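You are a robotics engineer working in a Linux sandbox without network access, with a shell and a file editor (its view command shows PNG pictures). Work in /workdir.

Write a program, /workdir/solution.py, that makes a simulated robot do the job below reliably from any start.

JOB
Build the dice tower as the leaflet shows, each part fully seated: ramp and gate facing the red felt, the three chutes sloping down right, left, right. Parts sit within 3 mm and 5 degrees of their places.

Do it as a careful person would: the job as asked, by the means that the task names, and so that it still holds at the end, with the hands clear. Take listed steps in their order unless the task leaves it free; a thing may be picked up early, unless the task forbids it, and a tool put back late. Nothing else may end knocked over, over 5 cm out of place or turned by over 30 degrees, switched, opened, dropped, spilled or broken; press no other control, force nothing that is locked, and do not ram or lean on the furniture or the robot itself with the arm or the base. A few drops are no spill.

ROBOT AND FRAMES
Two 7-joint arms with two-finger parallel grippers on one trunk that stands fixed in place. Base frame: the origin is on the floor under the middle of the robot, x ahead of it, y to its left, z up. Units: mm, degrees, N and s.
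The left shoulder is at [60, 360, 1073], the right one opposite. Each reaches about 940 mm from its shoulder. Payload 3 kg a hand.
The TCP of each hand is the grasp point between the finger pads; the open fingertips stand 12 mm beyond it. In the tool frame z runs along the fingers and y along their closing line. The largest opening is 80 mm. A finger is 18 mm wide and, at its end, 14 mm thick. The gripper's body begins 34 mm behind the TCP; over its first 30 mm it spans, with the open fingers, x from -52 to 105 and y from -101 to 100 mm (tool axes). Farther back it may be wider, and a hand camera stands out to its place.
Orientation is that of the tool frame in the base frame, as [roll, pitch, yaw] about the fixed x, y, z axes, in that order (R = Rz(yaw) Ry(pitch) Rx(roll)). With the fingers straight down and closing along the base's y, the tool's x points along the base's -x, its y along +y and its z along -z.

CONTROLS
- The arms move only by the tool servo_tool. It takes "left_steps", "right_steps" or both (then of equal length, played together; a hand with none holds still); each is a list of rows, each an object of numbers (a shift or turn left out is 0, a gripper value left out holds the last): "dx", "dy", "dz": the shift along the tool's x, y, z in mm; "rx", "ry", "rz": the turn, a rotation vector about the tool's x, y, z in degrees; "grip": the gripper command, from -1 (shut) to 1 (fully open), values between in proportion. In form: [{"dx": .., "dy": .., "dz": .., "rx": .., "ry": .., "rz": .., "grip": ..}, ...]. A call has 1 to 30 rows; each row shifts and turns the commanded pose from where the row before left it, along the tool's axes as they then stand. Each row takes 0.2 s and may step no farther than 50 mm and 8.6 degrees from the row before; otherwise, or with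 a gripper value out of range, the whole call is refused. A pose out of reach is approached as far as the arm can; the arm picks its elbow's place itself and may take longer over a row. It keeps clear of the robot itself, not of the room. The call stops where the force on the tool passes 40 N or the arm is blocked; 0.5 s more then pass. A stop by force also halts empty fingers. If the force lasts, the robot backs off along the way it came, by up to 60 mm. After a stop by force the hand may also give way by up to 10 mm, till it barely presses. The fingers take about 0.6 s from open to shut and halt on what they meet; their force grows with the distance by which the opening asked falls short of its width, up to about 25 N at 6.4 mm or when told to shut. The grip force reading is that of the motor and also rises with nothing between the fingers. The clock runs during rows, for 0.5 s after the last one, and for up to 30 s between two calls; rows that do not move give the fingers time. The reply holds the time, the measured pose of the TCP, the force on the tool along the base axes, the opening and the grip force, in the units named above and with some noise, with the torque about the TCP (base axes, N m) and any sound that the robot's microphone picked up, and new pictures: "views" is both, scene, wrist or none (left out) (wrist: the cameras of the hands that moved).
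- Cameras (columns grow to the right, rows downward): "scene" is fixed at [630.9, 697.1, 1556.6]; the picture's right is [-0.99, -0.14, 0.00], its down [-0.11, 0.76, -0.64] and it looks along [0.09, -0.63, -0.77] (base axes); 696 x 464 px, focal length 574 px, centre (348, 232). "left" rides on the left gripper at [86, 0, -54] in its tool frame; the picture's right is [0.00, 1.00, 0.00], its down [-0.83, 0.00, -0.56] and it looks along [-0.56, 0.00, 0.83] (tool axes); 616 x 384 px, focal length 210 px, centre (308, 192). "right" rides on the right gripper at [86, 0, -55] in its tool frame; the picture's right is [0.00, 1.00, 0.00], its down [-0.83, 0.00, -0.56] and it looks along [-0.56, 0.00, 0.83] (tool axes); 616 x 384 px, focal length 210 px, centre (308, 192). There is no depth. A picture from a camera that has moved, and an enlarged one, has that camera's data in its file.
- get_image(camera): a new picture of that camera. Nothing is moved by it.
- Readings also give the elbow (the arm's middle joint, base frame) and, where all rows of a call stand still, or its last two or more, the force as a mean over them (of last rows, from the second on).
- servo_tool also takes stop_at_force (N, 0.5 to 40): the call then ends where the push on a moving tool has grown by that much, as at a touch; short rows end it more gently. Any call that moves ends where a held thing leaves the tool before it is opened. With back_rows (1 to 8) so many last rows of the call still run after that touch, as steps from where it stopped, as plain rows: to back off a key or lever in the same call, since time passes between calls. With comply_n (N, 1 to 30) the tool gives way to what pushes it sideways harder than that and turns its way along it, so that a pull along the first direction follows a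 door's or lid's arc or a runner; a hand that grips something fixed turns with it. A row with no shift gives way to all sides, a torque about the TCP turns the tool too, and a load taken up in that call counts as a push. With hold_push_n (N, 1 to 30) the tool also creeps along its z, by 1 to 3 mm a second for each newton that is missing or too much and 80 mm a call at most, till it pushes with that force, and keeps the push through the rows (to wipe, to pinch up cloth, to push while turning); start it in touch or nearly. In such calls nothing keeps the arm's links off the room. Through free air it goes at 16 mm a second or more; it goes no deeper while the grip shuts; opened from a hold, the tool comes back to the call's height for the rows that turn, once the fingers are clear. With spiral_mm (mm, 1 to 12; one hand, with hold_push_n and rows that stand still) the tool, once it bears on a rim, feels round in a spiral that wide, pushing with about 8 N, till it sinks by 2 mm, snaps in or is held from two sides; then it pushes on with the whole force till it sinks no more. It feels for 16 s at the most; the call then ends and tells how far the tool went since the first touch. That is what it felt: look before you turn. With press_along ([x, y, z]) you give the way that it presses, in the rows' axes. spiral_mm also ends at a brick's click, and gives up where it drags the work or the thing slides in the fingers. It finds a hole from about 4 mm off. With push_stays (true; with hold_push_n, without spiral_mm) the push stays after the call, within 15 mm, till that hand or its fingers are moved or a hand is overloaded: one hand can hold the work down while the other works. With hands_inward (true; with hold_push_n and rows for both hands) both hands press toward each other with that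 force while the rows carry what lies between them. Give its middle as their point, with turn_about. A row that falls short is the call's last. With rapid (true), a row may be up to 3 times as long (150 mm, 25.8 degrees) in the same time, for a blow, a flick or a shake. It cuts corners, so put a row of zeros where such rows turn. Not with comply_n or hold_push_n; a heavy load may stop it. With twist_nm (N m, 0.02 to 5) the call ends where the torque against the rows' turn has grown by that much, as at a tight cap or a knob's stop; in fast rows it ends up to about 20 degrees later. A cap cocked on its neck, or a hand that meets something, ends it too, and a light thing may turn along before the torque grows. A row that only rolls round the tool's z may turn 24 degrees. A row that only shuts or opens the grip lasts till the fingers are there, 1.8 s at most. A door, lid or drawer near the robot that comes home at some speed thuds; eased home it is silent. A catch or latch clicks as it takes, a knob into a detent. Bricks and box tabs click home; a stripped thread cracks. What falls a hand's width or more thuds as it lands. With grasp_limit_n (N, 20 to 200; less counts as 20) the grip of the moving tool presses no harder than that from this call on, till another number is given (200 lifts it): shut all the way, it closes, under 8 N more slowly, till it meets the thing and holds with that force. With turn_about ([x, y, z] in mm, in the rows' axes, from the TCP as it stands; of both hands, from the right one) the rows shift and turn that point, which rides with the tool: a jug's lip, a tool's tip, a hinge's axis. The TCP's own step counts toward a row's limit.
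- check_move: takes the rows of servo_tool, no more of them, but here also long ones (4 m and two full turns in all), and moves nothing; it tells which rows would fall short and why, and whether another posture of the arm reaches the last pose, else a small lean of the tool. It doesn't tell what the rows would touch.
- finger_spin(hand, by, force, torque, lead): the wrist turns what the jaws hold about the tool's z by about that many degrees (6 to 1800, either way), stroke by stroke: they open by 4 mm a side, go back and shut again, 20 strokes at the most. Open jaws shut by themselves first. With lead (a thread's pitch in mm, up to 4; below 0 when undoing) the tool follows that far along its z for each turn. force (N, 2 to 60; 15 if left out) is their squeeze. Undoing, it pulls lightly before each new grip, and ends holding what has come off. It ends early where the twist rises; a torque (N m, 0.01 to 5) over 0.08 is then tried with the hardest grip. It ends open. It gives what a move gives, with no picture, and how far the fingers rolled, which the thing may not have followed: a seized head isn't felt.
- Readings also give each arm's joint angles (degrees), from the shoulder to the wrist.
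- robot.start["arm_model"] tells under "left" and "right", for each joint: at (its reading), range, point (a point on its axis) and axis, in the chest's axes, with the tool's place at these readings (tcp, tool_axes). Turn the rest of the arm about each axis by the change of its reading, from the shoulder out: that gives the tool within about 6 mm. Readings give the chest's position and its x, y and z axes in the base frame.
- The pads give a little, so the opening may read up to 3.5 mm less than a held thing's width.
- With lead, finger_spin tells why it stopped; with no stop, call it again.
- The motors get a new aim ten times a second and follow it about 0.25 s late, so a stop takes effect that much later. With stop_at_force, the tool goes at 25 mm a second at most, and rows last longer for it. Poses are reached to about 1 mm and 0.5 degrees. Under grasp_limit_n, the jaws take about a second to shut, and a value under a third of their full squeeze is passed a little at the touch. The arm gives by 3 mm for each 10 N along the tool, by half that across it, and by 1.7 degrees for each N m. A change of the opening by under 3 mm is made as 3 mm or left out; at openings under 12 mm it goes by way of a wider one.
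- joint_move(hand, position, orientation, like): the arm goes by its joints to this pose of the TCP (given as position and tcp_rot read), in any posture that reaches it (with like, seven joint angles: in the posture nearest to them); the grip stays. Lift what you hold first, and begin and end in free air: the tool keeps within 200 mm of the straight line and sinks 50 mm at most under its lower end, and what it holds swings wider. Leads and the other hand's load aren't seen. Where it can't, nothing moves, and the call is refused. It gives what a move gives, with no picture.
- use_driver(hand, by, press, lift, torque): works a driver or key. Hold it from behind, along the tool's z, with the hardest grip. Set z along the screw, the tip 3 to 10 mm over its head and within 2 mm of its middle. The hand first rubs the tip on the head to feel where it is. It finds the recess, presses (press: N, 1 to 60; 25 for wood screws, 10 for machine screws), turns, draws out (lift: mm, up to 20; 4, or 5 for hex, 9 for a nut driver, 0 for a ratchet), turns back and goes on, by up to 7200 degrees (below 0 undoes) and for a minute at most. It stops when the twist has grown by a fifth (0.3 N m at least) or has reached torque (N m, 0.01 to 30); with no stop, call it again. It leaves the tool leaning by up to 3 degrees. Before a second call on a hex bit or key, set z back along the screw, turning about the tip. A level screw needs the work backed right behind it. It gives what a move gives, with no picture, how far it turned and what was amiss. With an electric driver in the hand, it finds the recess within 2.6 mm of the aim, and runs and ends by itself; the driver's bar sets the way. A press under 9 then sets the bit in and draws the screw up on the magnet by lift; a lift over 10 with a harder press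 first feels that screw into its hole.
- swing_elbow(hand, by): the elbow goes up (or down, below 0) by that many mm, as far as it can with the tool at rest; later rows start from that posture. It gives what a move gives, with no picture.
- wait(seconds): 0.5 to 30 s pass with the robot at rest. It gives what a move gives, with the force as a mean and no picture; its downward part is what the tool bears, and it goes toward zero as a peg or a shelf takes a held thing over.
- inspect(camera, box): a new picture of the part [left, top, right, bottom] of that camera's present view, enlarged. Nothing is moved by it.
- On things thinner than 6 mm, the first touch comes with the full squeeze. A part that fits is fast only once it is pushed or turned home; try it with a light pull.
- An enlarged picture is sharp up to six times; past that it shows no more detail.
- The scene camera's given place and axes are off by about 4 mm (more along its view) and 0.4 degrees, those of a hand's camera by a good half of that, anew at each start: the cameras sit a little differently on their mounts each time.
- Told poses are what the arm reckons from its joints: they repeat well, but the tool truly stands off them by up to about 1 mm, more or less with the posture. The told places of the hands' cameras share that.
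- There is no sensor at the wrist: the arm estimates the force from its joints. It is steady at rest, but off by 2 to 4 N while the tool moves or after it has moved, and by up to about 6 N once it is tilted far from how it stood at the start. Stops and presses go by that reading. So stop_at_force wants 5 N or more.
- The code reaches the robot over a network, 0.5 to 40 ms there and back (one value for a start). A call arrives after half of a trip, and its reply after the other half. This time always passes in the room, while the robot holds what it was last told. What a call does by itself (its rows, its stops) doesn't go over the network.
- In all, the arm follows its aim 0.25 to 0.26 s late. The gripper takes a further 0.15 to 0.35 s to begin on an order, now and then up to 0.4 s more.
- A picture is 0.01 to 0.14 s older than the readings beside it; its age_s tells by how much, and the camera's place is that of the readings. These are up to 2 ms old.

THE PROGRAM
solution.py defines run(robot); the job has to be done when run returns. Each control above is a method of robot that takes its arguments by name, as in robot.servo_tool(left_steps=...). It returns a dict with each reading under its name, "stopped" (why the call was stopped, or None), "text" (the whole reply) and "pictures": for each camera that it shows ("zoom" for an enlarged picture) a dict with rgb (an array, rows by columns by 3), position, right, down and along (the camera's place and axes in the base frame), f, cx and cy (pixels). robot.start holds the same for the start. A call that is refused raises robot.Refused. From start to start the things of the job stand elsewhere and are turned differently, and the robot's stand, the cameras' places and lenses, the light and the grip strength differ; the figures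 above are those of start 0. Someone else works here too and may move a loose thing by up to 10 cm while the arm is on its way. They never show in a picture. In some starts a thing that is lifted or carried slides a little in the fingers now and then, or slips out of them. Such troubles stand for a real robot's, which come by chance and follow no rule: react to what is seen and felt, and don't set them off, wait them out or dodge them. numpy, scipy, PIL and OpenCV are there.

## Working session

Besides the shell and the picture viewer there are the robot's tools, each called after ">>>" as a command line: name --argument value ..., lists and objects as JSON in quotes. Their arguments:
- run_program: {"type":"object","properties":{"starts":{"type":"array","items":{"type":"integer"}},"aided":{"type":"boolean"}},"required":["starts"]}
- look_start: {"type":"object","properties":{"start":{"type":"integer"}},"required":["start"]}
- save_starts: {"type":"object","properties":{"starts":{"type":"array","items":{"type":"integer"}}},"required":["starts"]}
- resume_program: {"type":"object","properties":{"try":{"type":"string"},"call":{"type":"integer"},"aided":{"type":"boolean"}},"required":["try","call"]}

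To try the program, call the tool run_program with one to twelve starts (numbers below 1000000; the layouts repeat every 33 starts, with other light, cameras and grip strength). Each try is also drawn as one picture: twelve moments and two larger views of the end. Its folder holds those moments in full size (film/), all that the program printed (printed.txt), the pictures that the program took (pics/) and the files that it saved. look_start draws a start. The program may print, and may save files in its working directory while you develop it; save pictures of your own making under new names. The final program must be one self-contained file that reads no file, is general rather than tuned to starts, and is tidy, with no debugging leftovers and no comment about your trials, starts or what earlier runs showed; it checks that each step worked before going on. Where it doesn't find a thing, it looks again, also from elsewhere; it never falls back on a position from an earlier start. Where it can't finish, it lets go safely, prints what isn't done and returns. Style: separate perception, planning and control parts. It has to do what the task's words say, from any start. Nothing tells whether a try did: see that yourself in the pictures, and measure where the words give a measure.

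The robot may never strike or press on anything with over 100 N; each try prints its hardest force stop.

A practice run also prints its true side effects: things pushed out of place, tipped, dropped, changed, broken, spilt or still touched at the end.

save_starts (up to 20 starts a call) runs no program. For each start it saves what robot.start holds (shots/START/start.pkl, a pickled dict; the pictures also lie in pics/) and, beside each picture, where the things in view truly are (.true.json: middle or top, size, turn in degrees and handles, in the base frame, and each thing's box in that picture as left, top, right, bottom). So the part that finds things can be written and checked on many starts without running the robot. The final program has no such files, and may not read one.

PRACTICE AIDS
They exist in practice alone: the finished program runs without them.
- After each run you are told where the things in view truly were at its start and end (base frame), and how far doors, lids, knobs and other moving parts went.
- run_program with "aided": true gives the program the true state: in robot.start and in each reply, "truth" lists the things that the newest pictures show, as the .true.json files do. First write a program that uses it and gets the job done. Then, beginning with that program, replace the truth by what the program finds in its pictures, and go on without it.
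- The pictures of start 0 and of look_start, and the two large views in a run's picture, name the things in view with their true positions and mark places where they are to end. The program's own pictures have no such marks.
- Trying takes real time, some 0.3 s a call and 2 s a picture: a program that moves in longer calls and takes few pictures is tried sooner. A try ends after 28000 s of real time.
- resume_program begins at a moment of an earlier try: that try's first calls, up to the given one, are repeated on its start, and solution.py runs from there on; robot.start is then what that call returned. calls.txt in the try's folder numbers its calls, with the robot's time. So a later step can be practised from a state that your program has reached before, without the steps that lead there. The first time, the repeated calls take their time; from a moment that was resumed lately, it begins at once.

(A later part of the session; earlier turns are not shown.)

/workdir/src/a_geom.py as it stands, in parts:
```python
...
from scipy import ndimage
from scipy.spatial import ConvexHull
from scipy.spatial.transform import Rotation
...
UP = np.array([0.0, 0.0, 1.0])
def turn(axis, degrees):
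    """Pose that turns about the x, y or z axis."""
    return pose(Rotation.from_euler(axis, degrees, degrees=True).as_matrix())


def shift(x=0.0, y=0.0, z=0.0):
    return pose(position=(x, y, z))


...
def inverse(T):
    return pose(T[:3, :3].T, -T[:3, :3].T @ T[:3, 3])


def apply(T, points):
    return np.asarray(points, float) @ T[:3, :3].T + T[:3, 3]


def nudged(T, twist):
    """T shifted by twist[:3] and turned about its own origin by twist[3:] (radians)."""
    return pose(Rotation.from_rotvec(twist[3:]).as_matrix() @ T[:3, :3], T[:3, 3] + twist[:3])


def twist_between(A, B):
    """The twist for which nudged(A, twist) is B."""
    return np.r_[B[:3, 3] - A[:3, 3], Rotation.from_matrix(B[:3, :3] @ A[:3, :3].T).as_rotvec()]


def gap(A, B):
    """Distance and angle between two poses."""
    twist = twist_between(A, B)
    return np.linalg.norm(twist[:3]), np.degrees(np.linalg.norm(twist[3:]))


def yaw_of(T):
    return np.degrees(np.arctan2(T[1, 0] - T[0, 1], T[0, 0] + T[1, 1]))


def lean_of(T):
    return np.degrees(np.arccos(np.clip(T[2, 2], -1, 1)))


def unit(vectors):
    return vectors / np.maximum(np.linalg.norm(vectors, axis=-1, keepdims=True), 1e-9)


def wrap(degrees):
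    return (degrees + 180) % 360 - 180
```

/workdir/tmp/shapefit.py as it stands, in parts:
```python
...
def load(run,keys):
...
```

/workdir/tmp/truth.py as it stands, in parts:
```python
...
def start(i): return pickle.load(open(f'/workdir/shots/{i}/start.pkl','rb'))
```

View /workdir/tmp/m.png

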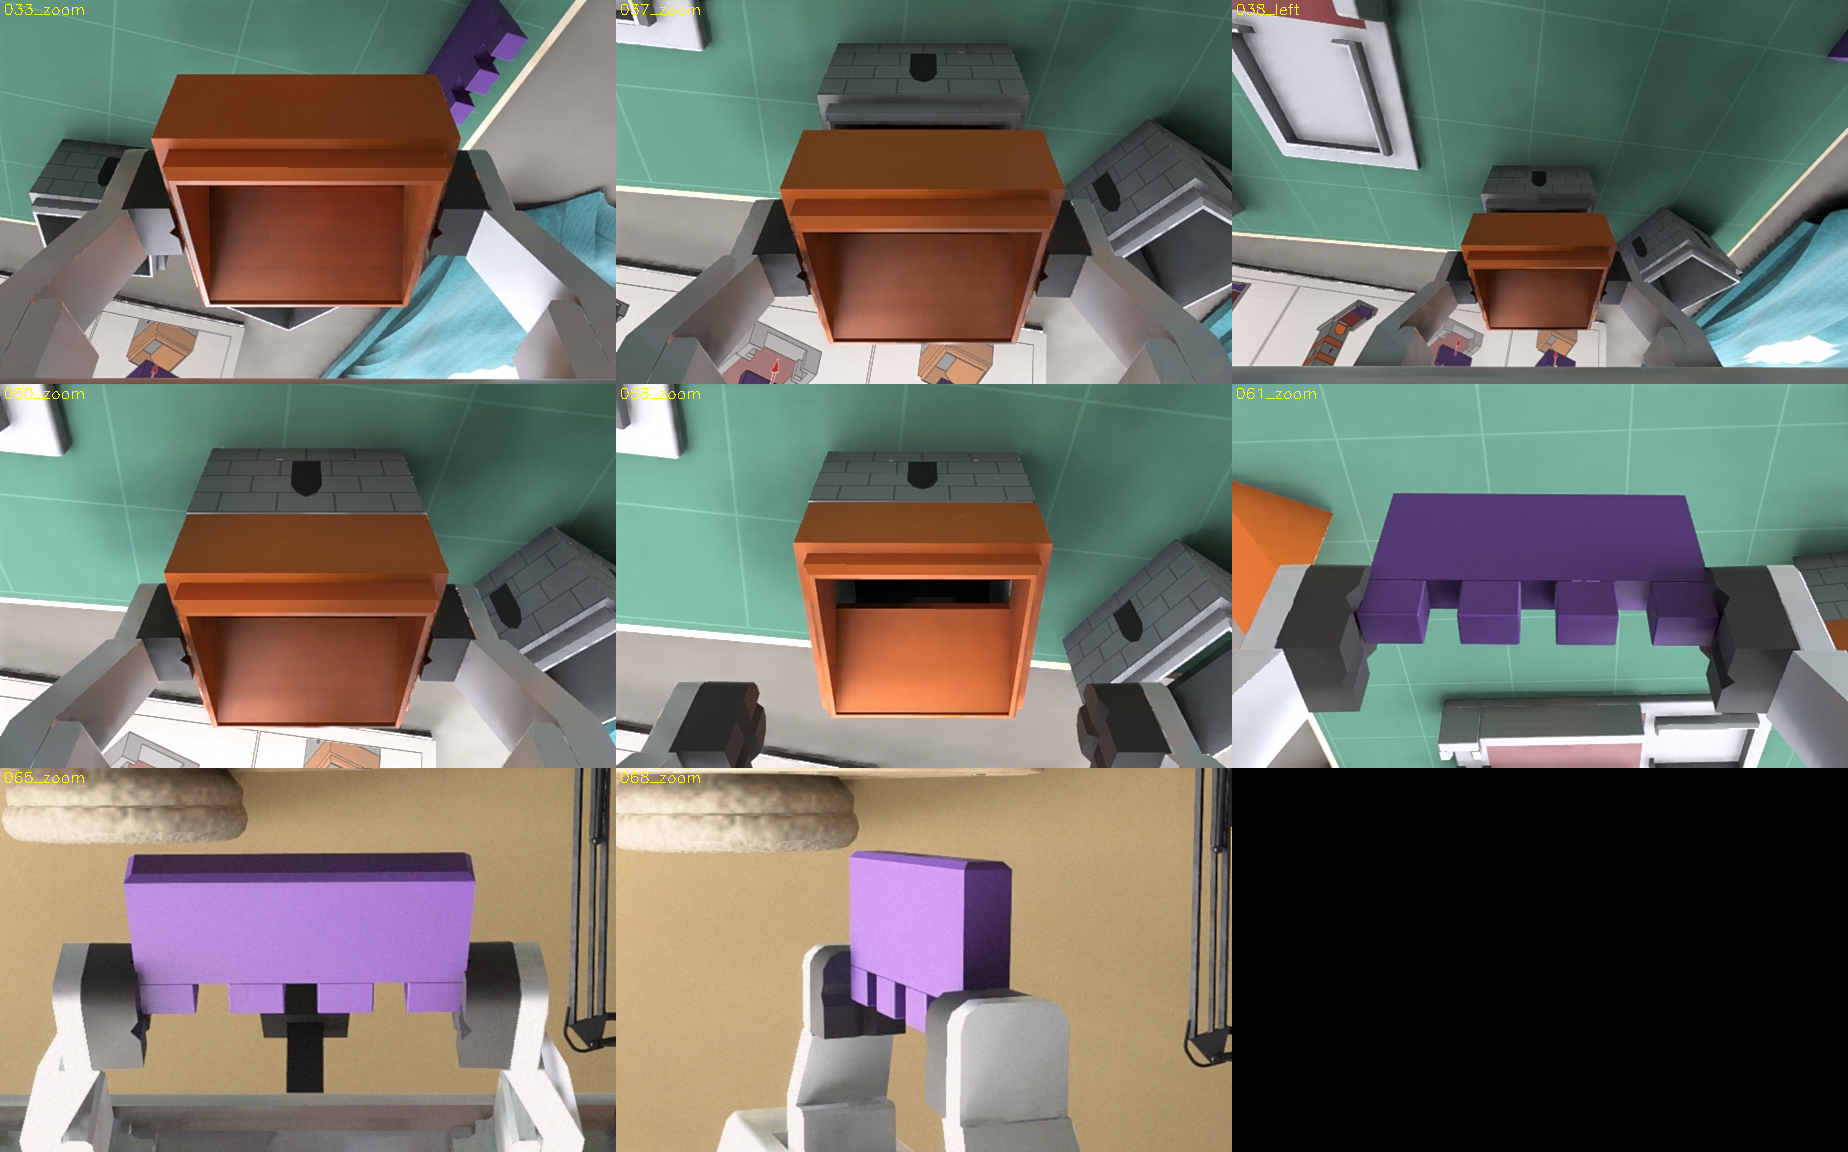

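```bash
cd /workdir/src; cat > b_kit.py <<'E'
from a_geom import *
#--


# ======================================================================================
# The kit: every thing is a union of convex blocks. Its origin is the middle of its
# underside; seen from the felt, x points right and y away.
# ======================================================================================

def box(x, y, z):
    return np.array(list(itertools.product(x, y, z)), float)


def bar(section, x):
    """A (y, z) section drawn out along x."""
    return np.array([(end, y, z) for end in x for y, z in section], float)


def mirrored(block):
    return [block, block * [-1, 1, 1]]


def around(block, quarters=range(4)):
    return [apply(turn("z", 90 * quarter), block) for quarter in quarters]


class Blocks:
    """Convex blocks that points and rays can be tested against."""

    def __init__(self, blocks):
        self.blocks = blocks
        self.faces = [np.unique(ConvexHull(block).equations.round(5) + 0.0, axis=0) for block in blocks]
        most = max(len(faces) for faces in self.faces)
        self.planes = np.array([np.resize(faces, (most, 4)) for faces in self.faces], np.float32)
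        corners = np.vstack(blocks)
        self.corners = corners[ConvexHull(corners).vertices]
        self.middle = (corners.min(0) + corners.max(0)) / 2
        self.size = np.ptp(corners, axis=0)
        self.radius = np.linalg.norm(corners - self.middle, axis=1).max()

    def outside(self, points):
        """Roughly how far points lie outside; below zero inside."""
        return (np.tensordot(points, self.planes[..., :3], (-1, -1)) + self.planes[..., 3]).max(-1).min(-1)

    def cast(self, origin, rays):
        """Distance, surface normal and block number where each ray first hits."""
        slope = np.tensordot(self.planes[..., :3], rays.astype(np.float32), (-1, -1))
        slope[np.abs(slope) < 1e-7] = 1e-7
        reach = -(self.planes[..., :3] @ origin + self.planes[..., 3]).astype(np.float32)[..., None] / slope
        entries = np.where(slope < 0, reach, -np.inf)
        entry = entries.max(1)
        entry[(entry >= np.where(slope > 0, reach, np.inf).min(1)) | (entry <= 0)] = np.inf
        block, ray = entry.argmin(0), np.arange(len(rays))
        return entry[block, ray], self.planes[block, entries[block, :, ray].argmax(1), :3], block


class Shape(Blocks):
    """A thing's blocks, with points along its edges and over its skin.

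    colour: one name, or one for each block. folds: how many turns about z leave it the same.
    pinches: (closing axis, middle of the pads, width) of the ways in which it may be held.
    """

    def __init__(self, name, colour, blocks, folds=1, pinches=(), spacing=2.5):
        super().__init__(blocks)
        self.name, self.folds, self.pinches = name, folds, pinches
        self.paint = [colour] * len(blocks) if isinstance(colour, str) else colour
        self.colour = self.paint[0]
        self.edges, self.tangents = self._edge_points(spacing)
        self.skin = self._skin_points(1.6 * spacing)
        self.twins = [turn("z", 360 / folds * k) for k in range(folds)]

    def _edge_points(self, spacing):
        points, tangents = [], []
        for block, faces in zip(self.blocks, self.faces):
            on_face = np.abs(block @ faces[:, :3].T + faces[:, 3]) < 0.01
            for i, j in itertools.combinations(range(len(block)), 2):
                length = np.linalg.norm(block[j] - block[i])
                if (on_face[i] & on_face[j]).sum() >= 2 and length > 3:
                    count = max(int(length / spacing), 1)
                    points += [block[i] + (block[j] - block[i]) * (k + 0.5) / count for k in range(count)]
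                    tangents += [(block[j] - block[i]) / length] * count
        points, tangents = np.array(points), np.array(tangents)
        across = unit(np.cross(tangents, [0.31, 0.57, 0.76]))
        angles = np.linspace(0, 2 * np.pi, 48, endpoint=False)
        filled = np.mean([self.outside(points + 0.1 * (np.cos(a) * across + np.sin(a) * np.cross(tangents, across)))
                          < 1e-3 for a in angles], axis=0)
        crease = np.flatnonzero((np.abs(filled - 0.5) > 0.05) & (filled < 0.95))
        crease = crease[np.unique(points[crease].round(1), axis=0, return_index=True)[1]]
        return points[crease], tangents[crease]

    def _skin_points(self, spacing):
        axes = [np.linspace(m - s / 2 + 0.2, m + s / 2 - 0.2, int(s / spacing) + 2)
                for m, s in zip(self.middle, self.size)]
        grid = box(*axes)
        depth = self.outside(grid)
        points = np.vstack([self.edges, grid[(depth < 0) & (depth > -spacing)]])
        return points[np.unique(np.floor(points / (0.7 * spacing)), axis=0, return_index=True)[1]]


OUTER, BORE, SOCKET, SOCKET_DEPTH, LIP_HEIGHT = 28.0, 23.0, 26.4, 6.3, 6.0
FLOOR, TOWER_Y, SLOT_Y, SLOT_TOP = 4.2, 47.4, -72.95, 21.5
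BOARD_SIZE = (550.0, 320.0, 9.0)


def lip(z):
    """One side of the chamfered lip that the next ring slips over."""
    section = [(BORE, 0), (25.3, 0), (25.3, LIP_HEIGHT - 1.9), (24.05, LIP_HEIGHT), (BORE, LIP_HEIGHT)]
    return np.array([(side * y, y, z + rise) for side in (-1, 1) for y, rise in section])


def walls(height, quarters=range(4)):
    return (around(box((-OUTER, OUTER), (BORE, OUTER), (SOCKET_DEPTH, height)), quarters)
            + around(box((-OUTER, OUTER), (SOCKET, OUTER), (0, SOCKET_DEPTH)), quarters))


def ring_pinches(heights):
    return [(axis, np.r_[np.roll([0, aside], axis), z], 2 * OUTER)
            for axis in (0, 1) for z in heights for aside in (0, -12, 12)]


def make_base():
    blocks = [box((-36.9, 36.9), (-82.4, 82.4), (0.2, FLOOR - 0.2))]
    blocks += mirrored(box((29.6, 36.9), (-63.4, 14.05), (2, 18.95)))
    blocks += mirrored(box((29.6, 36.9), (-82.4, -63.4), (2, 20.9)))
    for side in (-1, 1):
        jamb = [(4.35, 2), (9.45, 2), (9.45, SLOT_TOP), (5.95, SLOT_TOP), (4.35, SLOT_TOP - 2.1)]
        blocks += mirrored(bar([(SLOT_Y + side * y, z) for y, z in jamb], (22, 29.6)))
    stub = lip(FLOOR) * [1, -1, 1]
    stub[:5, 0] = 16.9
    for block in around(lip(FLOOR), (0, 1, 3)) + mirrored(stub):
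        block[block[:, 2] == FLOOR, 2] -= 0.2
        blocks.append(block + [0, TOWER_Y, 0])
    felt = box((-29, 29), (-64.4, 17.3), (FLOOR - 0.2, FLOOR + 0.3))
    return Shape("base", ["grey"] * len(blocks) + ["red"], blocks + [felt], spacing=3)


def make_gatehouse():
    front = (-OUTER, -BORE)
    blocks = walls(51, (0, 1, 3)) + around(lip(51)) + [box((-17, 17), front, (35, 51))]
    blocks += mirrored(box((17, OUTER), front, (SOCKET_DEPTH, 51)))
    blocks += mirrored(box((17, OUTER), (-OUTER, -SOCKET), (0, SOCKET_DEPTH)))
    blocks += mirrored(np.array([(x, y, z) for y in front for x, z in ((17, 24.5), (17, 35), (7, 35))]))
    pinches = ring_pinches((43,)) + [pinch for pinch in ring_pinches((33,)) if pinch[0] == 0]
    return Shape("gatehouse", "grey", blocks, 1, pinches)


def make_chute():
    slope = bar([(BORE, 23.1), (-1.1, 8.9), (-1.1, 7.5), (BORE, 7.5)], (-BORE, BORE))
    return Shape("chute", "orange", walls(18) + around(lip(18)) + around(slope, [1]), 1, ring_pinches((12, 15)))


def make_crown():
    blocks = walls(18)
    for span in ((-OUTER, -16.1), (-5.9, 5.9), (16.1, OUTER)):
        blocks += around(box(span, (BORE, OUTER), (18, 26)))
    return Shape("crown", "purple", blocks, 4, ring_pinches((12, 15)))


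def make_fence():
    blocks = [np.vstack([box((-29, 29), (-4, 4), (1.2, 21.9)), box((-27.8, 27.8), (-2.8, 2.8), [0])])]
    for span in ((3.05, 13), (19.1, 29)):
        blocks += mirrored(box(span, (-4, 4), (21.9, 28.8)))
    pinches = [(0, (0, y, z), 58.0) for z in (27.5, 29.5, 31.5, 22) for y in (0, -4.5, 4.5)]
    return Shape("fence", "purple", blocks, 2, pinches + [(1, (x, 0, 16), 8.0) for x in (0, -15, 15)], spacing=2)


def make_ramp():
    wedge = bar([(-22.5, 0), (22.5, 0), (22.5, 32), (15, 32), (-22.5, 1.9)], (-22.5, 22.5))
    pinches = [(0, (0, y, z), 45.0) for y, z in ((9, 17), (11, 19.5), (13, 21), (4, 11), (-2, 8))]
    return Shape("ramp", "orange", [wedge], 1, pinches + [(2, (x, 16, 16), 32.0) for x in (-10, 10)], spacing=1.5)


def make_board():
    half_x, half_y, thickness = BOARD_SIZE[0] / 2, BOARD_SIZE[1] / 2, BOARD_SIZE[2]
    mat = box((5 - half_x, half_x - 5), (5 - half_y, half_y - 5), (-1, 0))
    return Shape("board", "green", [mat], 2, spacing=thickness)


BASE, BOARD, RAMP, GATEHOUSE = make_base(), make_board(), make_ramp(), make_gatehouse()
CHUTE, CROWN, FENCE = make_chute(), make_crown(), make_fence()
STOREY = Shape("storey", "grey", walls(30) + around(lip(30)), 4, ring_pinches((18,)))


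class Step:
    """One step of the leaflet: a part, its place on the base and how deep it slides in."""

    def __init__(self, label, shape, y, z, entry, yaw=0):
        self.label, self.shape, self.entry = label, shape, entry
        self.place = shift(0, y, FLOOR + z) @ turn("z", yaw)


LEAFLET_STEPS = [
    Step("ramp", RAMP, TOWER_Y, 0, LIP_HEIGHT),
    Step("gatehouse", GATEHOUSE, TOWER_Y, 0, 32),
    Step("first chute", CHUTE, TOWER_Y, 51, LIP_HEIGHT),
    Step("first storey", STOREY, TOWER_Y, 69, LIP_HEIGHT),
    Step("second chute", CHUTE, TOWER_Y, 99, LIP_HEIGHT, yaw=180),
    Step("second storey", STOREY, TOWER_Y, 117, LIP_HEIGHT),
    Step("third chute", CHUTE, TOWER_Y, 147, LIP_HEIGHT),
    Step("crown", CROWN, TOWER_Y, 165, LIP_HEIGHT),
    Step("fence", FENCE, SLOT_Y, 0, SLOT_TOP - FLOOR),
]


class Body:
    """A shape at a pose in the robot's base frame."""

    def __init__(self, shape, where):
        self.shape, self.pose = shape, where

    @property
    def middle(self):
        return apply(self.pose, self.shape.middle)

    @property
    def skin(self):
        return apply(self.pose, self.shape.skin)

    def cast(self, origin, rays):
        distance, normal, block = self.shape.cast(apply(inverse(self.pose), origin), rays @ self.pose[:3, :3])
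        return distance, normal @ self.pose[:3, :3].T, block

    def hides(self, origin, points):
        """Which points lie behind this body, seen from the origin."""
        rays = unit(points - origin)
        near = np.linalg.norm(np.cross(rays, self.middle - origin), axis=1) < self.shape.radius
        hidden = np.zeros(len(points), bool)
        if near.any():
            hidden[near] = self.cast(origin, rays[near])[0] < np.linalg.norm(points[near] - origin, axis=1) - 1
        return hidden


# The hand, in the tool frame, as boxes ((x), (y), (z)). A finger's y counts from its pad.
FINGER = [((-9, 9), (0, 15), (-5.5, 10.5)), ((-6, 6), (0, 15), (10.5, 12.5)),
          ((-10, 10), (8, 22), (-14, -5.5)), ((-10.5, 10.5), (11, 26.5), (-34, -14))]
PALM = [((-18, 18), (-103, 103), (-45, -34)), ((-24, 24), (-104, 104), (-70, -45)),
        ((-31, 31), (-104, 104), (-110, -70)), ((-52, -28), (-17, 17), (-81, -42)),
        ((74, 110), (-14, 14), (-82, -46)), ((28, 80), (-8, 8), (-98, -62)),
        ((-48, 48), (-100, 100), (-150, -110))]
PAD_MIDDLE = 3.5


def hand_boxes(opening):
    """The corners of the fingers' boxes, then of the palm's."""
    finger = [box(*spans) + [0, opening / 2, 0] for spans in FINGER]
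    return finger + [block * [1, -1, 1] for block in finger] + [box(*spans) for spans in PALM]
E
cat > c_see.py <<'E'
from b_kit import *
#--


# ======================================================================================
# Perception: pictures
# ======================================================================================

MAT_CHROMA = np.array([-0.38, -0.16])  # log(red / green) and log(blue / green) in neutral light


def soft(value, width):
    """Near 1 where the value is above zero, near 0 below."""
    return 0.5 + 0.5 * np.tanh(value / width)


class Camera:
    """What has been learnt of a camera: the error of its told place and its colour cast."""

    def __init__(self):
        self.mount = np.eye(4)
        self.cast = np.zeros(2)


class Picture:
    """A picture, its camera's pose and the robot's hand in it."""

    def __init__(self, data, camera, tool=None, opening=0.0):
        right = unit(np.asarray(data["right"], float))
        along = unit(data["along"] - right * (right @ data["along"]))
        self.told = pose(np.c_[right, np.cross(along, right), along], data["position"])
        self.camera, self.tool = camera, tool
        self.focal, self.centre = float(data["f"]), np.array([data["cx"], data["cy"]]) - 0.5
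        self.rgb = np.asarray(data["rgb"], np.float32)
        self.size = np.array(self.rgb.shape[1::-1])
        self.tone = cv2.GaussianBlur(np.sqrt(self.rgb + 8) / 6, (0, 0), 0.6)
        self.hand = None
        if tool is not None:
            blocks = hand_boxes(opening)[:2 * len(FINGER) + 1]
            padded = [block + np.sign(block - block.mean(0)) * [1.5, 0.5, 1.5] for block in blocks]
            self.hand = Body(Blocks(padded), tool)
        self._colours = {}

    @property
    def pose(self):
        return self.told @ self.camera.mount

    @property
    def origin(self):
        return self.pose[:3, 3]

    def project(self, points):
        local = apply(inverse(self.pose), points)
        return local[..., :2] / np.maximum(local[..., 2:], 1e-3) * self.focal + self.centre

    def rays(self, pixels):
        flat = (np.asarray(pixels) - self.centre) / self.focal
        return unit(np.concatenate([flat, np.ones_like(flat[..., :1])], -1)) @ self.pose[:3, :3].T

    def on_plane(self, pixels, z):
        rays = self.rays(pixels)
        return self.origin + rays * (z - self.origin[2]) / np.minimum(rays[..., 2:], -1e-3)

    def contains(self, pixels):
        return np.all((pixels > 2) & (pixels < self.size - 3), axis=-1)

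    def outline(self, bodies):
        """Mask of the pixels that the bodies cover."""
        mask = np.zeros(self.size[::-1], np.uint8)
        for body in bodies:
            for block in body.shape.blocks:
                pixels = self.project(apply(body.pose, block)).clip(-5000, 5000)
                cv2.fillConvexPoly(mask, cv2.convexHull(pixels.round().astype(np.int32)), 1)
        return mask > 0

    def chroma(self):
        logs = np.log(cv2.GaussianBlur(self.rgb, (0, 0), 0.8) + 12)
        return logs[..., 0] - logs[..., 1], logs[..., 2] - logs[..., 1], logs.mean(2)

    def colour(self, name):
        """For each pixel, from 0 to 1, how well it suits that colour."""
        key = tuple(self.camera.cast)
        if key not in self._colours:
            red, blue, _ = self.chroma()
            red, blue = red - self.camera.cast[0], blue - self.camera.cast[1]
            maps = {"orange": soft(red - 0.2, 0.08) * soft(-0.16 - blue, 0.05),
                    "purple": soft(blue + 0.3 * red - 0.11, 0.05) * soft(red + 0.25, 0.05),
                    "red": soft(red - 0.22, 0.06) * soft(0.15 - np.abs(blue), 0.04),
                    "green": soft(-0.23 - red, 0.05) * soft(-0.06 - blue, 0.03),
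                    "grey": soft(0.22 - np.abs(red + 0.01), 0.05) * soft(0.2 - np.abs(blue + 0.06), 0.04)}
            self._colours = {key: {name: value.astype(np.float32) for name, value in maps.items()}}
        return self._colours[key][name]


def sample(image, pixels):
    """The image's values at an array (rows, columns, 2) of pixel positions."""
    return cv2.remap(image, np.ascontiguousarray(pixels, np.float32), None, cv2.INTER_LINEAR,
                     borderMode=cv2.BORDER_REPLICATE)


# ======================================================================================
# Perception: fitting a shape's edges to those in pictures
# ======================================================================================

class EdgeMatch:
    """A body's visible edge points in one picture, each with the picture's edges near it.

    offsets (mm across the edge) and strengths (0 to 1) hold a few candidates for each point.
    """

    CANDIDATES = 5

    def __init__(self, body, picture, others, reach):
        self.picture = picture
        points, tangents = apply(body.pose, body.shape.edges), body.shape.tangents @ body.pose[:3, :3].T
        seen = picture.contains(picture.project(points))
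        for other in list(others) + [picture.hand]:
            if other is not None and other is not body and seen.any():
                seen[seen] = ~other.hides(picture.origin, points[seen])
        self.points = points[:0]
        if seen.any():
            self._keep_visible(body, points[seen], tangents[seen])
        if len(self.points):
            self._find_edges(body.shape, reach)

    def _keep_visible(self, body, points, tangents):
        """Looks just past each point on both sides: an edge shows where the two looks differ."""
        origin = self.picture.origin
        across = unit(np.cross(tangents, points - origin))
        hits = [body.cast(origin, unit(points + side * 0.15 * across - origin)) for side in (-1, 1)]
        depth = np.minimum([hit[0] for hit in hits], 1e5)
        normals = np.array([hit[1] for hit in hits])
        paint = np.where(depth < 1e5, np.array(body.shape.paint)[[hit[2] for hit in hits]], "")
        bent = (normals[0] * normals[1]).sum(1) < 0.97
        keep = depth.min(0) > np.linalg.norm(points - origin, axis=1) - 1.0
        keep &= (paint[0] != paint[1]) | ((paint[0] != "") & (bent | (np.abs(depth[0] - depth[1]) > 2)))
        self.points, self.across, self.tangents = points[keep], across[keep], tangents[keep]
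        self.paint = paint[:, keep]
        lighter = np.diff(normals[:, keep, 2], axis=0)[0]
        same = self.paint[0] == self.paint[1]
        self.lighter = np.where(same & (np.abs(lighter) > 0.5), np.sign(lighter), 0)
        self.weights = np.where(same & (self.lighter == 0), 0.35, 1.0)

    def _find_edges(self, shape, reach):
        picture = self.picture
        pixels = picture.project(self.points)
        along = picture.project(self.points + self.tangents) - pixels
        normal = unit(along)[:, ::-1] * [1, -1]
        scale = ((picture.project(self.points + self.across) - pixels) * normal).sum(1)
        normal *= np.sign(scale)[:, None]
        self.pixel = 1 / np.abs(scale)
        half = int(reach / np.median(self.pixel)) + 5
        steps = np.arange(-half, half + 1.0)
        line = pixels[:, None] + normal[:, None] * steps[:, None]
        tone = np.mean([sample(picture.tone, line + slide * along[:, None]) for slide in (-0.8, -0.4, 0, 0.4, 0.8)], 0)
        change = tone[:, 2:] - tone[:, :-2]
        contrast = np.linalg.norm(change, axis=2)
        strength = contrast ** 2 / (contrast ** 2 + 0.07 ** 2)
        strength *= np.where(change.sum(2) * self.lighter[:, None] < 0, 0.25, 1)
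        for colour in set(shape.paint):
            suits = sample(picture.colour(colour), line)
            suits = np.pad(suits, ((0, 0), (1, 1)), mode="edge")
            for side, beside in ((0, suits[:, :-4]), (1, suits[:, 4:])):
                own = (self.paint[side] == colour)[:, None]
                foreign = (self.paint[1 - side] == colour)[:, None] & ~own
                strength *= np.where(own, 0.15 + 0.85 * beside, np.where(foreign, 1 - 0.4 * beside, 1))
        before, here, after = contrast[:, :-2], contrast[:, 1:-1], contrast[:, 2:]
        offsets = steps[2:-2] + 0.5 * (before - after) / np.minimum(before - 2 * here + after, -1e-6)
        strength = strength[:, 1:-1] * ((here > before) & (here >= after))
        nearness = 1 - 0.5 * np.abs(steps[2:-2]) / half
        best = np.argsort(-strength * nearness, axis=1)[:, :self.CANDIDATES]
        self.offsets = np.take_along_axis(offsets, best, 1).clip(-half, half) * self.pixel[:, None]
        self.strengths = np.take_along_axis(strength, best, 1)

    def slopes(self, pivot):
        """How each point's offset grows with a twist of the body about the pivot."""
        return np.c_[self.across, np.cross(self.points - pivot, self.across)]


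def match_edges(bodies, pictures, others, reach):
    matches = [EdgeMatch(body, picture, list(others) + list(bodies), reach) for picture in pictures for body in bodies]
    return [match for match in matches if len(match.points)]


def stacked(matches, name):
    return np.concatenate([getattr(match, name) for match in matches])


def agreement(residuals, strengths, widths):
    return strengths * np.exp(-0.5 * (residuals / widths[:, None]) ** 2)


def solve_offsets(matches, slopes, prior, pull, spread, tries):
    """The change of parameters that lays the most edge points on picture edges.

    Robust least squares with a shrinking catch width, from several first guesses at once.
    prior is the information matrix of the parameters and pull their expected change.
    """
    every = slice(None, None, len(slopes) // 900 + 1 if tries > 1 else 1)
    offsets, strengths, weights, pixel = (stacked(matches, name)[every].astype(np.float32)
                                          for name in ("offsets", "strengths", "weights", "pixel"))
    slopes = slopes[every]
    finest = np.maximum(0.8 * pixel, 0.2)
    worth = 0.1 * weights
    scatter = np.linalg.inv(slopes.T @ slopes / len(slopes) / spread ** 2 * 3 + prior)
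    guesses = np.random.default_rng(0).standard_normal((tries, len(pull))) @ np.linalg.cholesky(scatter).T
    guesses[0] = 0
    products = (slopes[:, :, None] * slopes[:, None, :]).reshape(len(slopes), -1)
    for width in np.geomspace(0.6 * spread, 0.2 * spread, 9):
        widths = np.maximum(finest, width)
        residuals = offsets - (guesses @ slopes.T).astype(np.float32)[..., None]
        likeness = agreement(residuals, strengths, widths)
        best = likeness.argmax(2)[..., None]
        trust = np.take_along_axis(likeness, best, 2)[..., 0] * worth / widths ** 2
        errors = np.take_along_axis(residuals, best, 2)[..., 0]
        normal = (trust @ products).reshape(tries, len(pull), -1) + prior
        guesses += np.linalg.solve(normal, ((trust * errors) @ slopes + (pull - guesses) @ prior)[..., None])[..., 0]
    likeness = agreement(offsets - (guesses @ slopes.T)[..., None], strengths, widths).max(2)
    merit = likeness @ worth - 0.5 * np.einsum("ki,ij,kj->k", guesses - pull, prior, guesses - pull)
    return guesses[merit.argmax()]


def doubt(shifts, turns, axes=np.eye(3)):
    """Information matrix of a pose known to within these mm and degrees along the given axes."""
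    both = np.kron(np.eye(2), axes)
    return both @ np.diag(1 / np.r_[np.broadcast_to(shifts, 3), np.radians(np.broadcast_to(turns, 3))] ** 2) @ both.T


MOUNT_DOUBT = doubt((2.5, 2.5, 5), 0.4)


def move_together(bodies, where):
    """Moves the bodies as one, so that the first comes to that pose."""
    change = where @ inverse(bodies[0].pose)
    for body in bodies:
        body.pose = change @ body.pose


def fit(bodies, pictures, others=(), prior=doubt(8, 10), spreads=(4, 1.5, 0.6), cameras=()):
    """Moves the bodies as one till their edges lie on those in the pictures.

    The mounts of the given cameras are corrected along with them. Returns how well they match.
    """
    expected = bodies[0].pose
    priors = block_diag(prior, *[MOUNT_DOUBT] * len(cameras))
    for spread in spreads:
        matches = match_edges(bodies, pictures, others, 2 * spread)
        if not matches:
            return 0.0
        slopes = np.vstack([np.hstack([match.slopes(bodies[0].pose[:3, 3])] + [
            -match.slopes(match.picture.origin) @ np.kron(np.eye(2), match.picture.told[:3, :3])
            * (match.picture.camera is camera) for camera in cameras]) for match in matches])
        pull = np.concatenate([twist_between(bodies[0].pose, expected)]
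                              + [twist_between(camera.mount, np.eye(4)) for camera in cameras])
        change = solve_offsets(matches, slopes, priors, pull, spread, 24 if spread > 1 else 1).reshape(-1, 6)
        move_together(bodies, nudged(bodies[0].pose, change[0]))
        for camera, twist in zip(cameras, change[1:]):
            camera.mount = nudged(camera.mount, twist)
    return match_score(bodies, pictures, others)[0]


def match_score(bodies, pictures, others=(), slack=0.35):
    """The share of the bodies' visible edges that the pictures bear out, and how many those are."""
    matches = match_edges(bodies, pictures, others, 2 * slack)
    if not matches:
        return 0.0, 0.0
    widths, weights = np.maximum(0.8 * stacked(matches, "pixel"), slack), stacked(matches, "weights")
    likeness = agreement(stacked(matches, "offsets"), stacked(matches, "strengths"), widths).max(1)
    return float(likeness @ weights / weights.sum()), float(weights.sum())
E
sed -i 's/^from scipy.spatial import ConvexHull/from scipy.linalg import block_diag\nfrom scipy.spatial import ConvexHull/' a_geom.py
cd ../tmp; cat > dev.py <<'E'
import sys,glob,pickle,time
sys.path.insert(0,'/workdir/src')
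from c_see import *
def overlay(bodies,pic,others=(),sc=1.,crop=None):
    im=cv2.resize(np.ascontiguousarray(pic.rgb[...,::-1]).astype(np.uint8),None,fx=sc,fy=sc,interpolation=cv2.INTER_CUBIC)
    for m in match_edges(bodies,[pic],others,.7):
        lk=agreement(m.offsets,m.strengths,np.maximum(.8*m.pixel,.35)).max(1)
        for p,l in zip(pic.project(m.points),lk): cv2.circle(im,tuple(np.round(((p+.5)*sc-.5)*16).astype(int)),12,(0,255,255) if l>.4 else (0,0,255),-1,cv2.LINE_AA,4)
    return im
def sheet(ims,cols=3,out='/workdir/tmp/m.png'):
    ims=list(ims)
    while len(ims)%cols: ims.append(ims[0]*0)
    cv2.imwrite(out,np.vstack([np.hstack(ims[i:i+cols]) for i in range(0,len(ims),cols)]))
def ps(T): return f"[{T[0,3]:.2f} {T[1,3]:.2f} {T[2,3]:.2f}] yaw {yaw_of(T):.2f} lean {lean_of(T):.2f}"
E
cat > t1.py <<'E'
t0=__import__('time').time()
from dev import *
print(time.time()-t0,[(s.name,len(s.edges),len(s.skin),s.planes.shape) for s in (BASE,BOARD,RAMP,GATEHOUSE,CHUTE,CROWN,FENCE,STOREY)])
cams=dict(left=Camera(),right=Camera())
P={}
for x in sorted(glob.glob('/workdir/runs/006*/v_*.pkl')):
    v=pickle.load(open(x,'rb')); P.setdefault(x.split('_')[-1][:-4],[]).append(Picture(v,cams[v['hand']],pose(v['R'],v['tcp']),80))
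TR=dict(slot=(BASE,715,72,-89),ramp=(RAMP,574,225,-117),chute=(CHUTE,686,244,-162),storey=(STOREY,813,184,-82),fence=(FENCE,684,304,179),crown=(CROWN,716,-75,112),gate=(GATEHOUSE,818,-41,-95))
P['slot']+=P['lip']; rng=np.random.default_rng(1); ims=[]
for k,(s,x,y,a) in TR.items():
    T=shift(x,y,749)@turn('z',a); b=Body(s,T); t0=time.time()
    c=[P[k][0].camera] if k in('slot','crown') else []
    sc=fit([b],P[k],cameras=c,spreads=(5,3,1.5,.6,.6)); print(k,round(sc,2),ps(b.pose),round(time.time()-t0,2),[twist_between(np.eye(4),q.mount).round(4) for q in c])
    ims.append(overlay([b],P[k][1]))
    for p in P[k][:6]:
        R=[]
        for n in range(4):
            b2=Body(s,nudged(b.pose,np.r_[rng.normal(size=3)*2.5,rng.normal(size=3)*.04])); t0=time.time()
            sc=fit([b2],[p],prior=doubt(4,4)); R.append('%.2f:%.2f/%.2f'%(sc,*gap(b.pose,b2.pose)))
        print('   ',R,round(time.time()-t0,2))
sheet(ims[:6])
E
python3 t1.py
```

```text
2.565739393234253 [('base', 956, 1572, (15, 7, 4)), ('board', 376, 1113, (1, 6, 4)), ('ramp', 326, 1594, (1, 7, 4)), ('gatehouse', 833, 1827, (17, 7, 4)), ('chute', 868, 1146, (13, 7, 4)), ('crown', 676, 997, (20, 6, 4)), ('fence', 318, 900, (5, 10, 4)), ('storey', 780, 1304, (12, 7, 4))]
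slot 0.78 [715.13 71.07 748.96] yaw -88.94 lean 0.05 1.02 [array([ 0.5295,  0.1819,  0.16  ,  0.0012, -0.001 , -0.0013])]
    ['0.82:0.87/0.61', '0.82:0.90/0.63', '0.82:0.84/0.57', '0.82:0.81/0.54'] 0.02
    ['0.92:0.28/0.24', '0.92:0.05/0.12', '0.92:0.10/0.19', '0.92:0.04/0.15'] 0.02
    ['0.90:0.52/0.51', '0.90:0.68/0.69', '0.90:0.44/0.44', '0.89:0.29/0.26'] 0.02
    ['0.90:0.38/0.21', '0.90:0.22/0.12', '0.89:0.57/0.27', '0.90:0.34/0.18'] 0.02
    ['0.88:0.12/0.13', '0.89:0.21/0.22', '0.89:0.11/0.13', '0.89:0.11/0.16'] 0.03
    ['0.89:1.61/0.59', '0.90:0.31/0.20', '0.90:0.04/0.23', '0.90:0.59/0.05'] 0.03
ramp 0.75 [574.60 224.44 748.38] yaw -117.01 lean 0.16 0.31 []
    ['0.88:0.61/0.22', '0.88:0.56/0.32', '0.88:0.63/0.17', '0.88:0.74/0.29'] 0.02
    ['0.83:0.51/0.26', '0.83:0.54/0.26', '0.83:0.46/0.24', '0.84:0.48/0.28'] 0.02
    ['0.74:0.67/0.16', '0.74:0.73/0.10', '0.74:0.59/0.13', '0.74:0.65/0.15'] 0.02
    ['0.95:0.81/0.16', '0.95:0.83/0.19', '0.95:0.87/0.29', '0.94:0.74/0.16'] 0.01
    ['0.87:0.23/0.47', '0.87:0.55/0.20', '0.87:0.26/0.32', '0.87:0.20/0.36'] 0.02
    ['0.88:0.78/0.40', '0.88:0.72/0.39', '0.89:0.72/0.37', '0.89:0.73/0.37'] 0.02
chute 0.78 [686.44 243.40 748.48] yaw -162.49 lean 0.13 0.41 []
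    ['0.81:0.16/0.05', '0.81:0.15/0.04', '0.81:0.15/0.04', '0.81:0.14/0.04'] 0.03
    ['0.90:0.92/0.13', '0.90:0.97/0.14', '0.90:0.90/0.12', '0.90:0.94/0.12'] 0.03
    ['0.82:0.45/0.11', '0.82:0.45/0.10', '0.82:0.47/0.12', '0.82:0.50/0.13'] 0.04
    ['0.92:0.43/0.49', '0.92:0.49/0.70', '0.92:0.41/0.53', '0.91:0.48/0.65'] 0.03
    ['0.90:0.57/0.11', '0.90:0.55/0.10', '0.90:0.55/0.10', '0.90:0.58/0.12'] 0.03
    ['0.93:0.29/0.13', '0.94:0.36/0.11', '0.93:0.33/0.11', '0.93:0.33/0.11'] 0.03
storey 0.8 [813.45 182.95 748.62] yaw -81.89 lean 0.05 0.32 []
    ['0.81:0.31/0.16', '0.81:0.27/0.16', '0.81:0.29/0.14', '0.81:0.30/0.16'] 0.03
    ['0.89:0.16/0.12', '0.89:0.15/0.14', '0.89:0.14/0.12', '0.89:0.15/0.12'] 0.03
    ['0.86:0.20/0.18', '0.86:0.21/0.22', '0.86:0.21/0.21', '0.86:0.18/0.18'] 0.03
    ['0.86:0.49/1.05', '0.86:0.54/0.83', '0.86:0.51/0.89', '0.86:0.49/0.95'] 0.02
    ['0.86:0.29/0.05', '0.86:0.30/0.05', '0.86:0.31/0.05', '0.86:0.30/0.04'] 0.03
    ['0.83:0.82/0.22', '0.83:0.74/0.20', '0.83:0.75/0.21', '0.83:0.71/0.21'] 0.03
fence 0.83 [684.34 303.54 748.50] yaw 179.19 lean 0.21 0.24 []
    ['0.92:0.73/0.36', '0.90:2.77/0.84', '0.61:10.68/3.58', '0.91:0.57/0.24'] 0.01
    ['0.87:0.08/0.10', '0.87:0.23/0.45', '0.87:0.24/0.17', '0.87:0.09/0.20'] 0.01
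    ['0.92:0.40/0.26', '0.92:0.46/0.19', '0.93:0.18/0.18', '0.93:0.16/0.22'] 0.01
    ['0.94:0.94/1.04', '0.94:0.65/1.54', '0.89:1.51/2.23', '0.89:2.70/4.23'] 0.01
    ['0.88:0.86/0.41', '0.88:0.90/0.41', '0.88:1.13/0.61', '0.88:1.12/0.51'] 0.03
    ['0.90:1.02/0.43', '0.89:1.50/0.50', '0.89:1.12/0.40', '0.90:1.00/0.41'] 0.02
crown 0.86 [716.21 -75.07 748.77] yaw 112.22 lean 0.09 0.52 [array([1.5071e+00, 9.6000e-01, 6.5148e+00, 7.0000e-04, 1.1000e-03,
       3.0000e-03])]
    ['0.89:0.08/0.07', '0.89:0.17/0.07', '0.89:0.11/0.08', '0.89:0.14/0.11'] 0.03
    ['0.89:0.37/0.15', '0.89:0.36/0.16', '0.89:0.34/0.15', '0.89:0.38/0.18'] 0.03
    ['0.89:0.11/0.25', '0.88:0.08/0.23', '0.89:0.09/0.28', '0.89:0.09/0.29'] 0.03
    ['0.87:0.30/0.07', '0.87:0.39/0.09', '0.87:0.34/0.08', '0.87:0.28/0.07'] 0.03
    ['0.85:0.38/0.03', '0.85:0.39/0.03', '0.85:0.37/0.03', '0.85:0.32/0.05'] 0.03
    ['0.89:0.38/0.12', '0.89:0.37/0.12', '0.89:0.42/0.13', '0.17:11.06/2.36'] 0.03
gate 0.73 [817.55 -41.07 748.92] yaw -94.93 lean 0.10 0.44 []
    ['0.78:0.36/0.11', '0.78:0.37/0.11', '0.78:0.37/0.11', '0.78:0.37/0.11'] 0.04
    ['0.84:0.59/0.13', '0.84:0.63/0.17', '0.84:0.59/0.13', '0.84:0.63/0.15'] 0.03
    ['0.80:0.55/0.08', '0.81:0.47/0.51', '0.80:0.50/0.35', '0.80:0.51/0.15'] 0.03
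    ['0.76:0.54/0.30', '0.76:0.52/0.26', '0.76:0.46/0.25', '0.76:0.44/0.22'] 0.05
    ['0.83:0.53/0.19', '0.83:0.53/0.20', '0.83:0.54/0.21', '0.83:0.50/0.20'] 0.07
    ['0.80:0.45/0.11', '0.80:0.45/0.11', '0.80:0.53/0.13', '0.80:0.45/0.12'] 0.04
```

```bash
cd /workdir/src; cat > e_arm.py <<'E'
from c_see import *
#--


# ======================================================================================
# Planning: what an arm can reach
# ======================================================================================

FINGERS_DOWN = pose(np.diag([-1.0, 1.0, -1.0]))
LENS = pose([[0, -0.8266, -0.5628], [1, 0, 0], [0, -0.5628, 0.8266]], (86, 0, -54.5))  # in the tool frame
UPPER_ARM, FOREARM, WRIST_ASIDE, WRIST_BACK = 326.6, 392.8, 88.0, 207.0


def tool_pose(position, yaw=0.0, pitch=0.0):
    """Fingers down with the camera looking along yaw; a pitch below 0 points them that way too."""
    return shift(*position) @ turn("z", yaw) @ turn("y", pitch) @ FINGERS_DOWN


def swing_and_spin(tool):
    """The tool's lean from straight down, as a rotation vector, and its yaw without that lean."""
    axis = np.cross(-UP, tool[:3, 2])
    swing = unit(axis) * np.arctan2(np.linalg.norm(axis), -tool[2, 2])
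    upright = Rotation.from_rotvec(-swing).as_matrix() @ tool[:3, :3] @ FINGERS_DOWN[:3, :3]
    return swing, yaw_of(upright)


class Posture:
    """How an arm stands, elbow up, with its tool at a pose."""

    def __init__(self, shoulder, side, tool):
        fingers = tool[:3, 2]
        self.knuckle = tool[:3, 3] - WRIST_BACK * fingers
        forearm = unit(unit(self.knuckle - shoulder) - 0.5 * UP)
        for _ in range(4):
            outward = unit(forearm - fingers * (forearm @ fingers))
            self.wrist = self.knuckle - WRIST_ASIDE * outward
            self.stretch = np.linalg.norm(self.wrist - shoulder)
            line = (self.wrist - shoulder) / self.stretch
            above = unit(UP - line * line[2])
            dip = np.arccos(min((FOREARM ** 2 + self.stretch ** 2 - UPPER_ARM ** 2) / (2 * FOREARM * self.stretch), 1))
            self.elbow = self.wrist - FOREARM * (np.cos(dip) * line - np.sin(dip) * above)
            forearm = np.cos(dip + 0.21) * line - np.sin(dip + 0.21) * above
        self.bend = np.degrees(np.arccos(np.clip(forearm @ fingers, -1, 1)))
        self.roll = wrap(side * np.degrees(np.arctan2(-outward @ tool[:3, 1], -outward @ tool[:3, 0])) + 45)

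    @property
    def strain(self):
        """0 in an easy posture, 1 at the limits of the arm's length or of a wrist joint."""
        return max(0.0, (self.stretch - 660) / 43, (abs(self.roll) - 125) / 27,
                   (35 - self.bend) / 20, (self.bend - 120) / 30)


class Reach:
    """One arm's reach, and the poses on a straight way between two poses."""

    def __init__(self, start, hand):
        chest = pose(np.array(start["chest axes"]).T, start["chest position"])
        self.shoulder = apply(chest, start["arm_model"][hand]["point"][0])
        self.side = 1 if hand == "left" else -1

    def posture(self, tool):
        return Posture(self.shoulder, self.side, tool)

    def between(self, first, last, step, step_turn):
        """Evenly spaced poses after first up to last, turning the way that the wrist allows."""
        (swing0, spin0), (swing1, spin1) = swing_and_spin(first), swing_and_spin(last)
        spin = wrap(spin1 - spin0)
        rolled = self.side * (self.posture(last).roll - self.posture(first).roll)
        spin += 360 * np.round((rolled - spin) / 360)
        turning = np.hypot(spin, np.degrees(np.linalg.norm(swing1 - swing0)))
        count = int(max(np.linalg.norm(last[:3, 3] - first[:3, 3]) / step, turning / step_turn)) + 1
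        return [pose(Rotation.from_rotvec(swing0 + share * (swing1 - swing0)).as_matrix(),
                     first[:3, 3] + share * (last[:3, 3] - first[:3, 3])) @ turn("z", spin0 + share * spin)
                @ FINGERS_DOWN for share in np.arange(1, count + 1) / count]

    def viewpoint(self, lens, yaw, pitch):
        """Tool pose that puts the camera there, or as near to it as the arm goes with ease."""
        tool = tool_pose(lens, yaw, pitch) @ shift(*-LENS[:3, 3])
        back = unit((self.shoulder - lens) * [1, 1, 0])
        while self.posture(tool).stretch > 685:
            tool = shift(*5 * back) @ tool
        return tool
E
cat > ../tmp/survey.py <<'E'
import pickle
class Arm:
    def __init__(self, robot, hand, state):
        self.robot, self.hand, self.state = robot, hand, state
        self.reach = Reach(robot.start, hand); self.camera = Camera()
        self.aim = self.tool
    @property
    def tool(self):
        r = self.state['r']
        return pose(Rotation.from_euler("xyz", r[self.hand + "_tcp_rot"], degrees=True).as_matrix(), r[self.hand + "_position"])
    def go(self, goal):
        rows = []
        for p in self.reach.between(self.aim, goal, 40, 7.5):
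            d = inverse(self.aim) @ p; self.aim = p
            rows.append(dict(zip(("dx","dy","dz","rx","ry","rz"), map(float, np.r_[d[:3,3], Rotation.from_matrix(d[:3,:3]).as_rotvec(degrees=True)]))))
        rows += [{}, {}]
        for i in range(0, len(rows), 30):
            self.state['r'] = self.robot.servo_tool(**{self.hand + "_steps": rows[i:i+30]})
        P = self.reach.posture(goal); r=self.state['r']
        print(self.hand, goal[:3,3].round(), np.round(gap(goal, self.tool),2), r['stopped'], r[self.hand+"_joint angles"], 'model', round(P.stretch), round(P.bend), round(P.roll-45), P.elbow.round(), r[self.hand+'_elbow'])
    def snap(self, tag, point=None, half=None):
        if point is None: z = self.robot.get_image(camera=self.hand)["pictures"][self.hand]
        else:
            q = apply(inverse(self.tool @ LENS), point); u = q[:2]/q[2]*210+[308,192]; h = half*210/q[2]*np.array([616/384,1])
            u = np.clip(u, h, [616,384]-h)
            z = self.robot.inspect(camera=self.hand, box=[int(x) for x in np.r_[u-h,u+h]])["pictures"]["zoom"]
        self.state['pics'].append(dict(z, hand=self.hand, tool=self.tool, tag=tag))
STATIONS = {"left": [((-170, 190, 280), 0, 8), ((-10, 300, 270), -90, 15), ((110, 130, 290), -170, 25), ((-170, 0, 210), 0, -15)],
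            "right": [((-170, -170, 280), 0, 8), ((-40, -290, 270), 90, 15), ((60, -150, 290), 175, 25)]}
def run(robot):
    T = robot.start['truth']; state = dict(r=robot.start, pics=[])
    base = np.array([t for t in T if t['name'] == 'dice tower base'][0]['centre'])
    bd = [t for t in T if 'board' in t['name']]
    M = np.r_[(bd[0]['centre'] if bd else base)[:2], 749]
    A = {h: Arm(robot, h, state) for h in ("left", "right")}
    A["right"].go(tool_pose((430, -420, 1080)))
    for h in A:
        for off, yaw, pitch in STATIONS[h]:
            A[h].go(A[h].reach.viewpoint(M + off, yaw, pitch))
            A[h].snap('wide'); A[h].snap('base', base, 85)
        A[h].go(tool_pose((430, 420 * A[h].reach.side, 1080)))
    truth = {}
    pickle.dump(dict(pics=state['pics'], truth=T, start={k:v for k,v in robot.start.items()}), open('survey.pkl', 'wb'))
E
cat > ../tmp/build.py <<'E'
import sys,glob
out=''
for f in sys.argv[1:]:
    s=open(f).read()
    if '#--\n' in s: s=s.split('#--\n',1)[1]
    out+=s
open('/workdir/solution.py','w').write(out)
E
python3 ../tmp/build.py a_geom.py b_kit.py c_see.py e_arm.py ../tmp/survey.py
```

```text
(no output)
```

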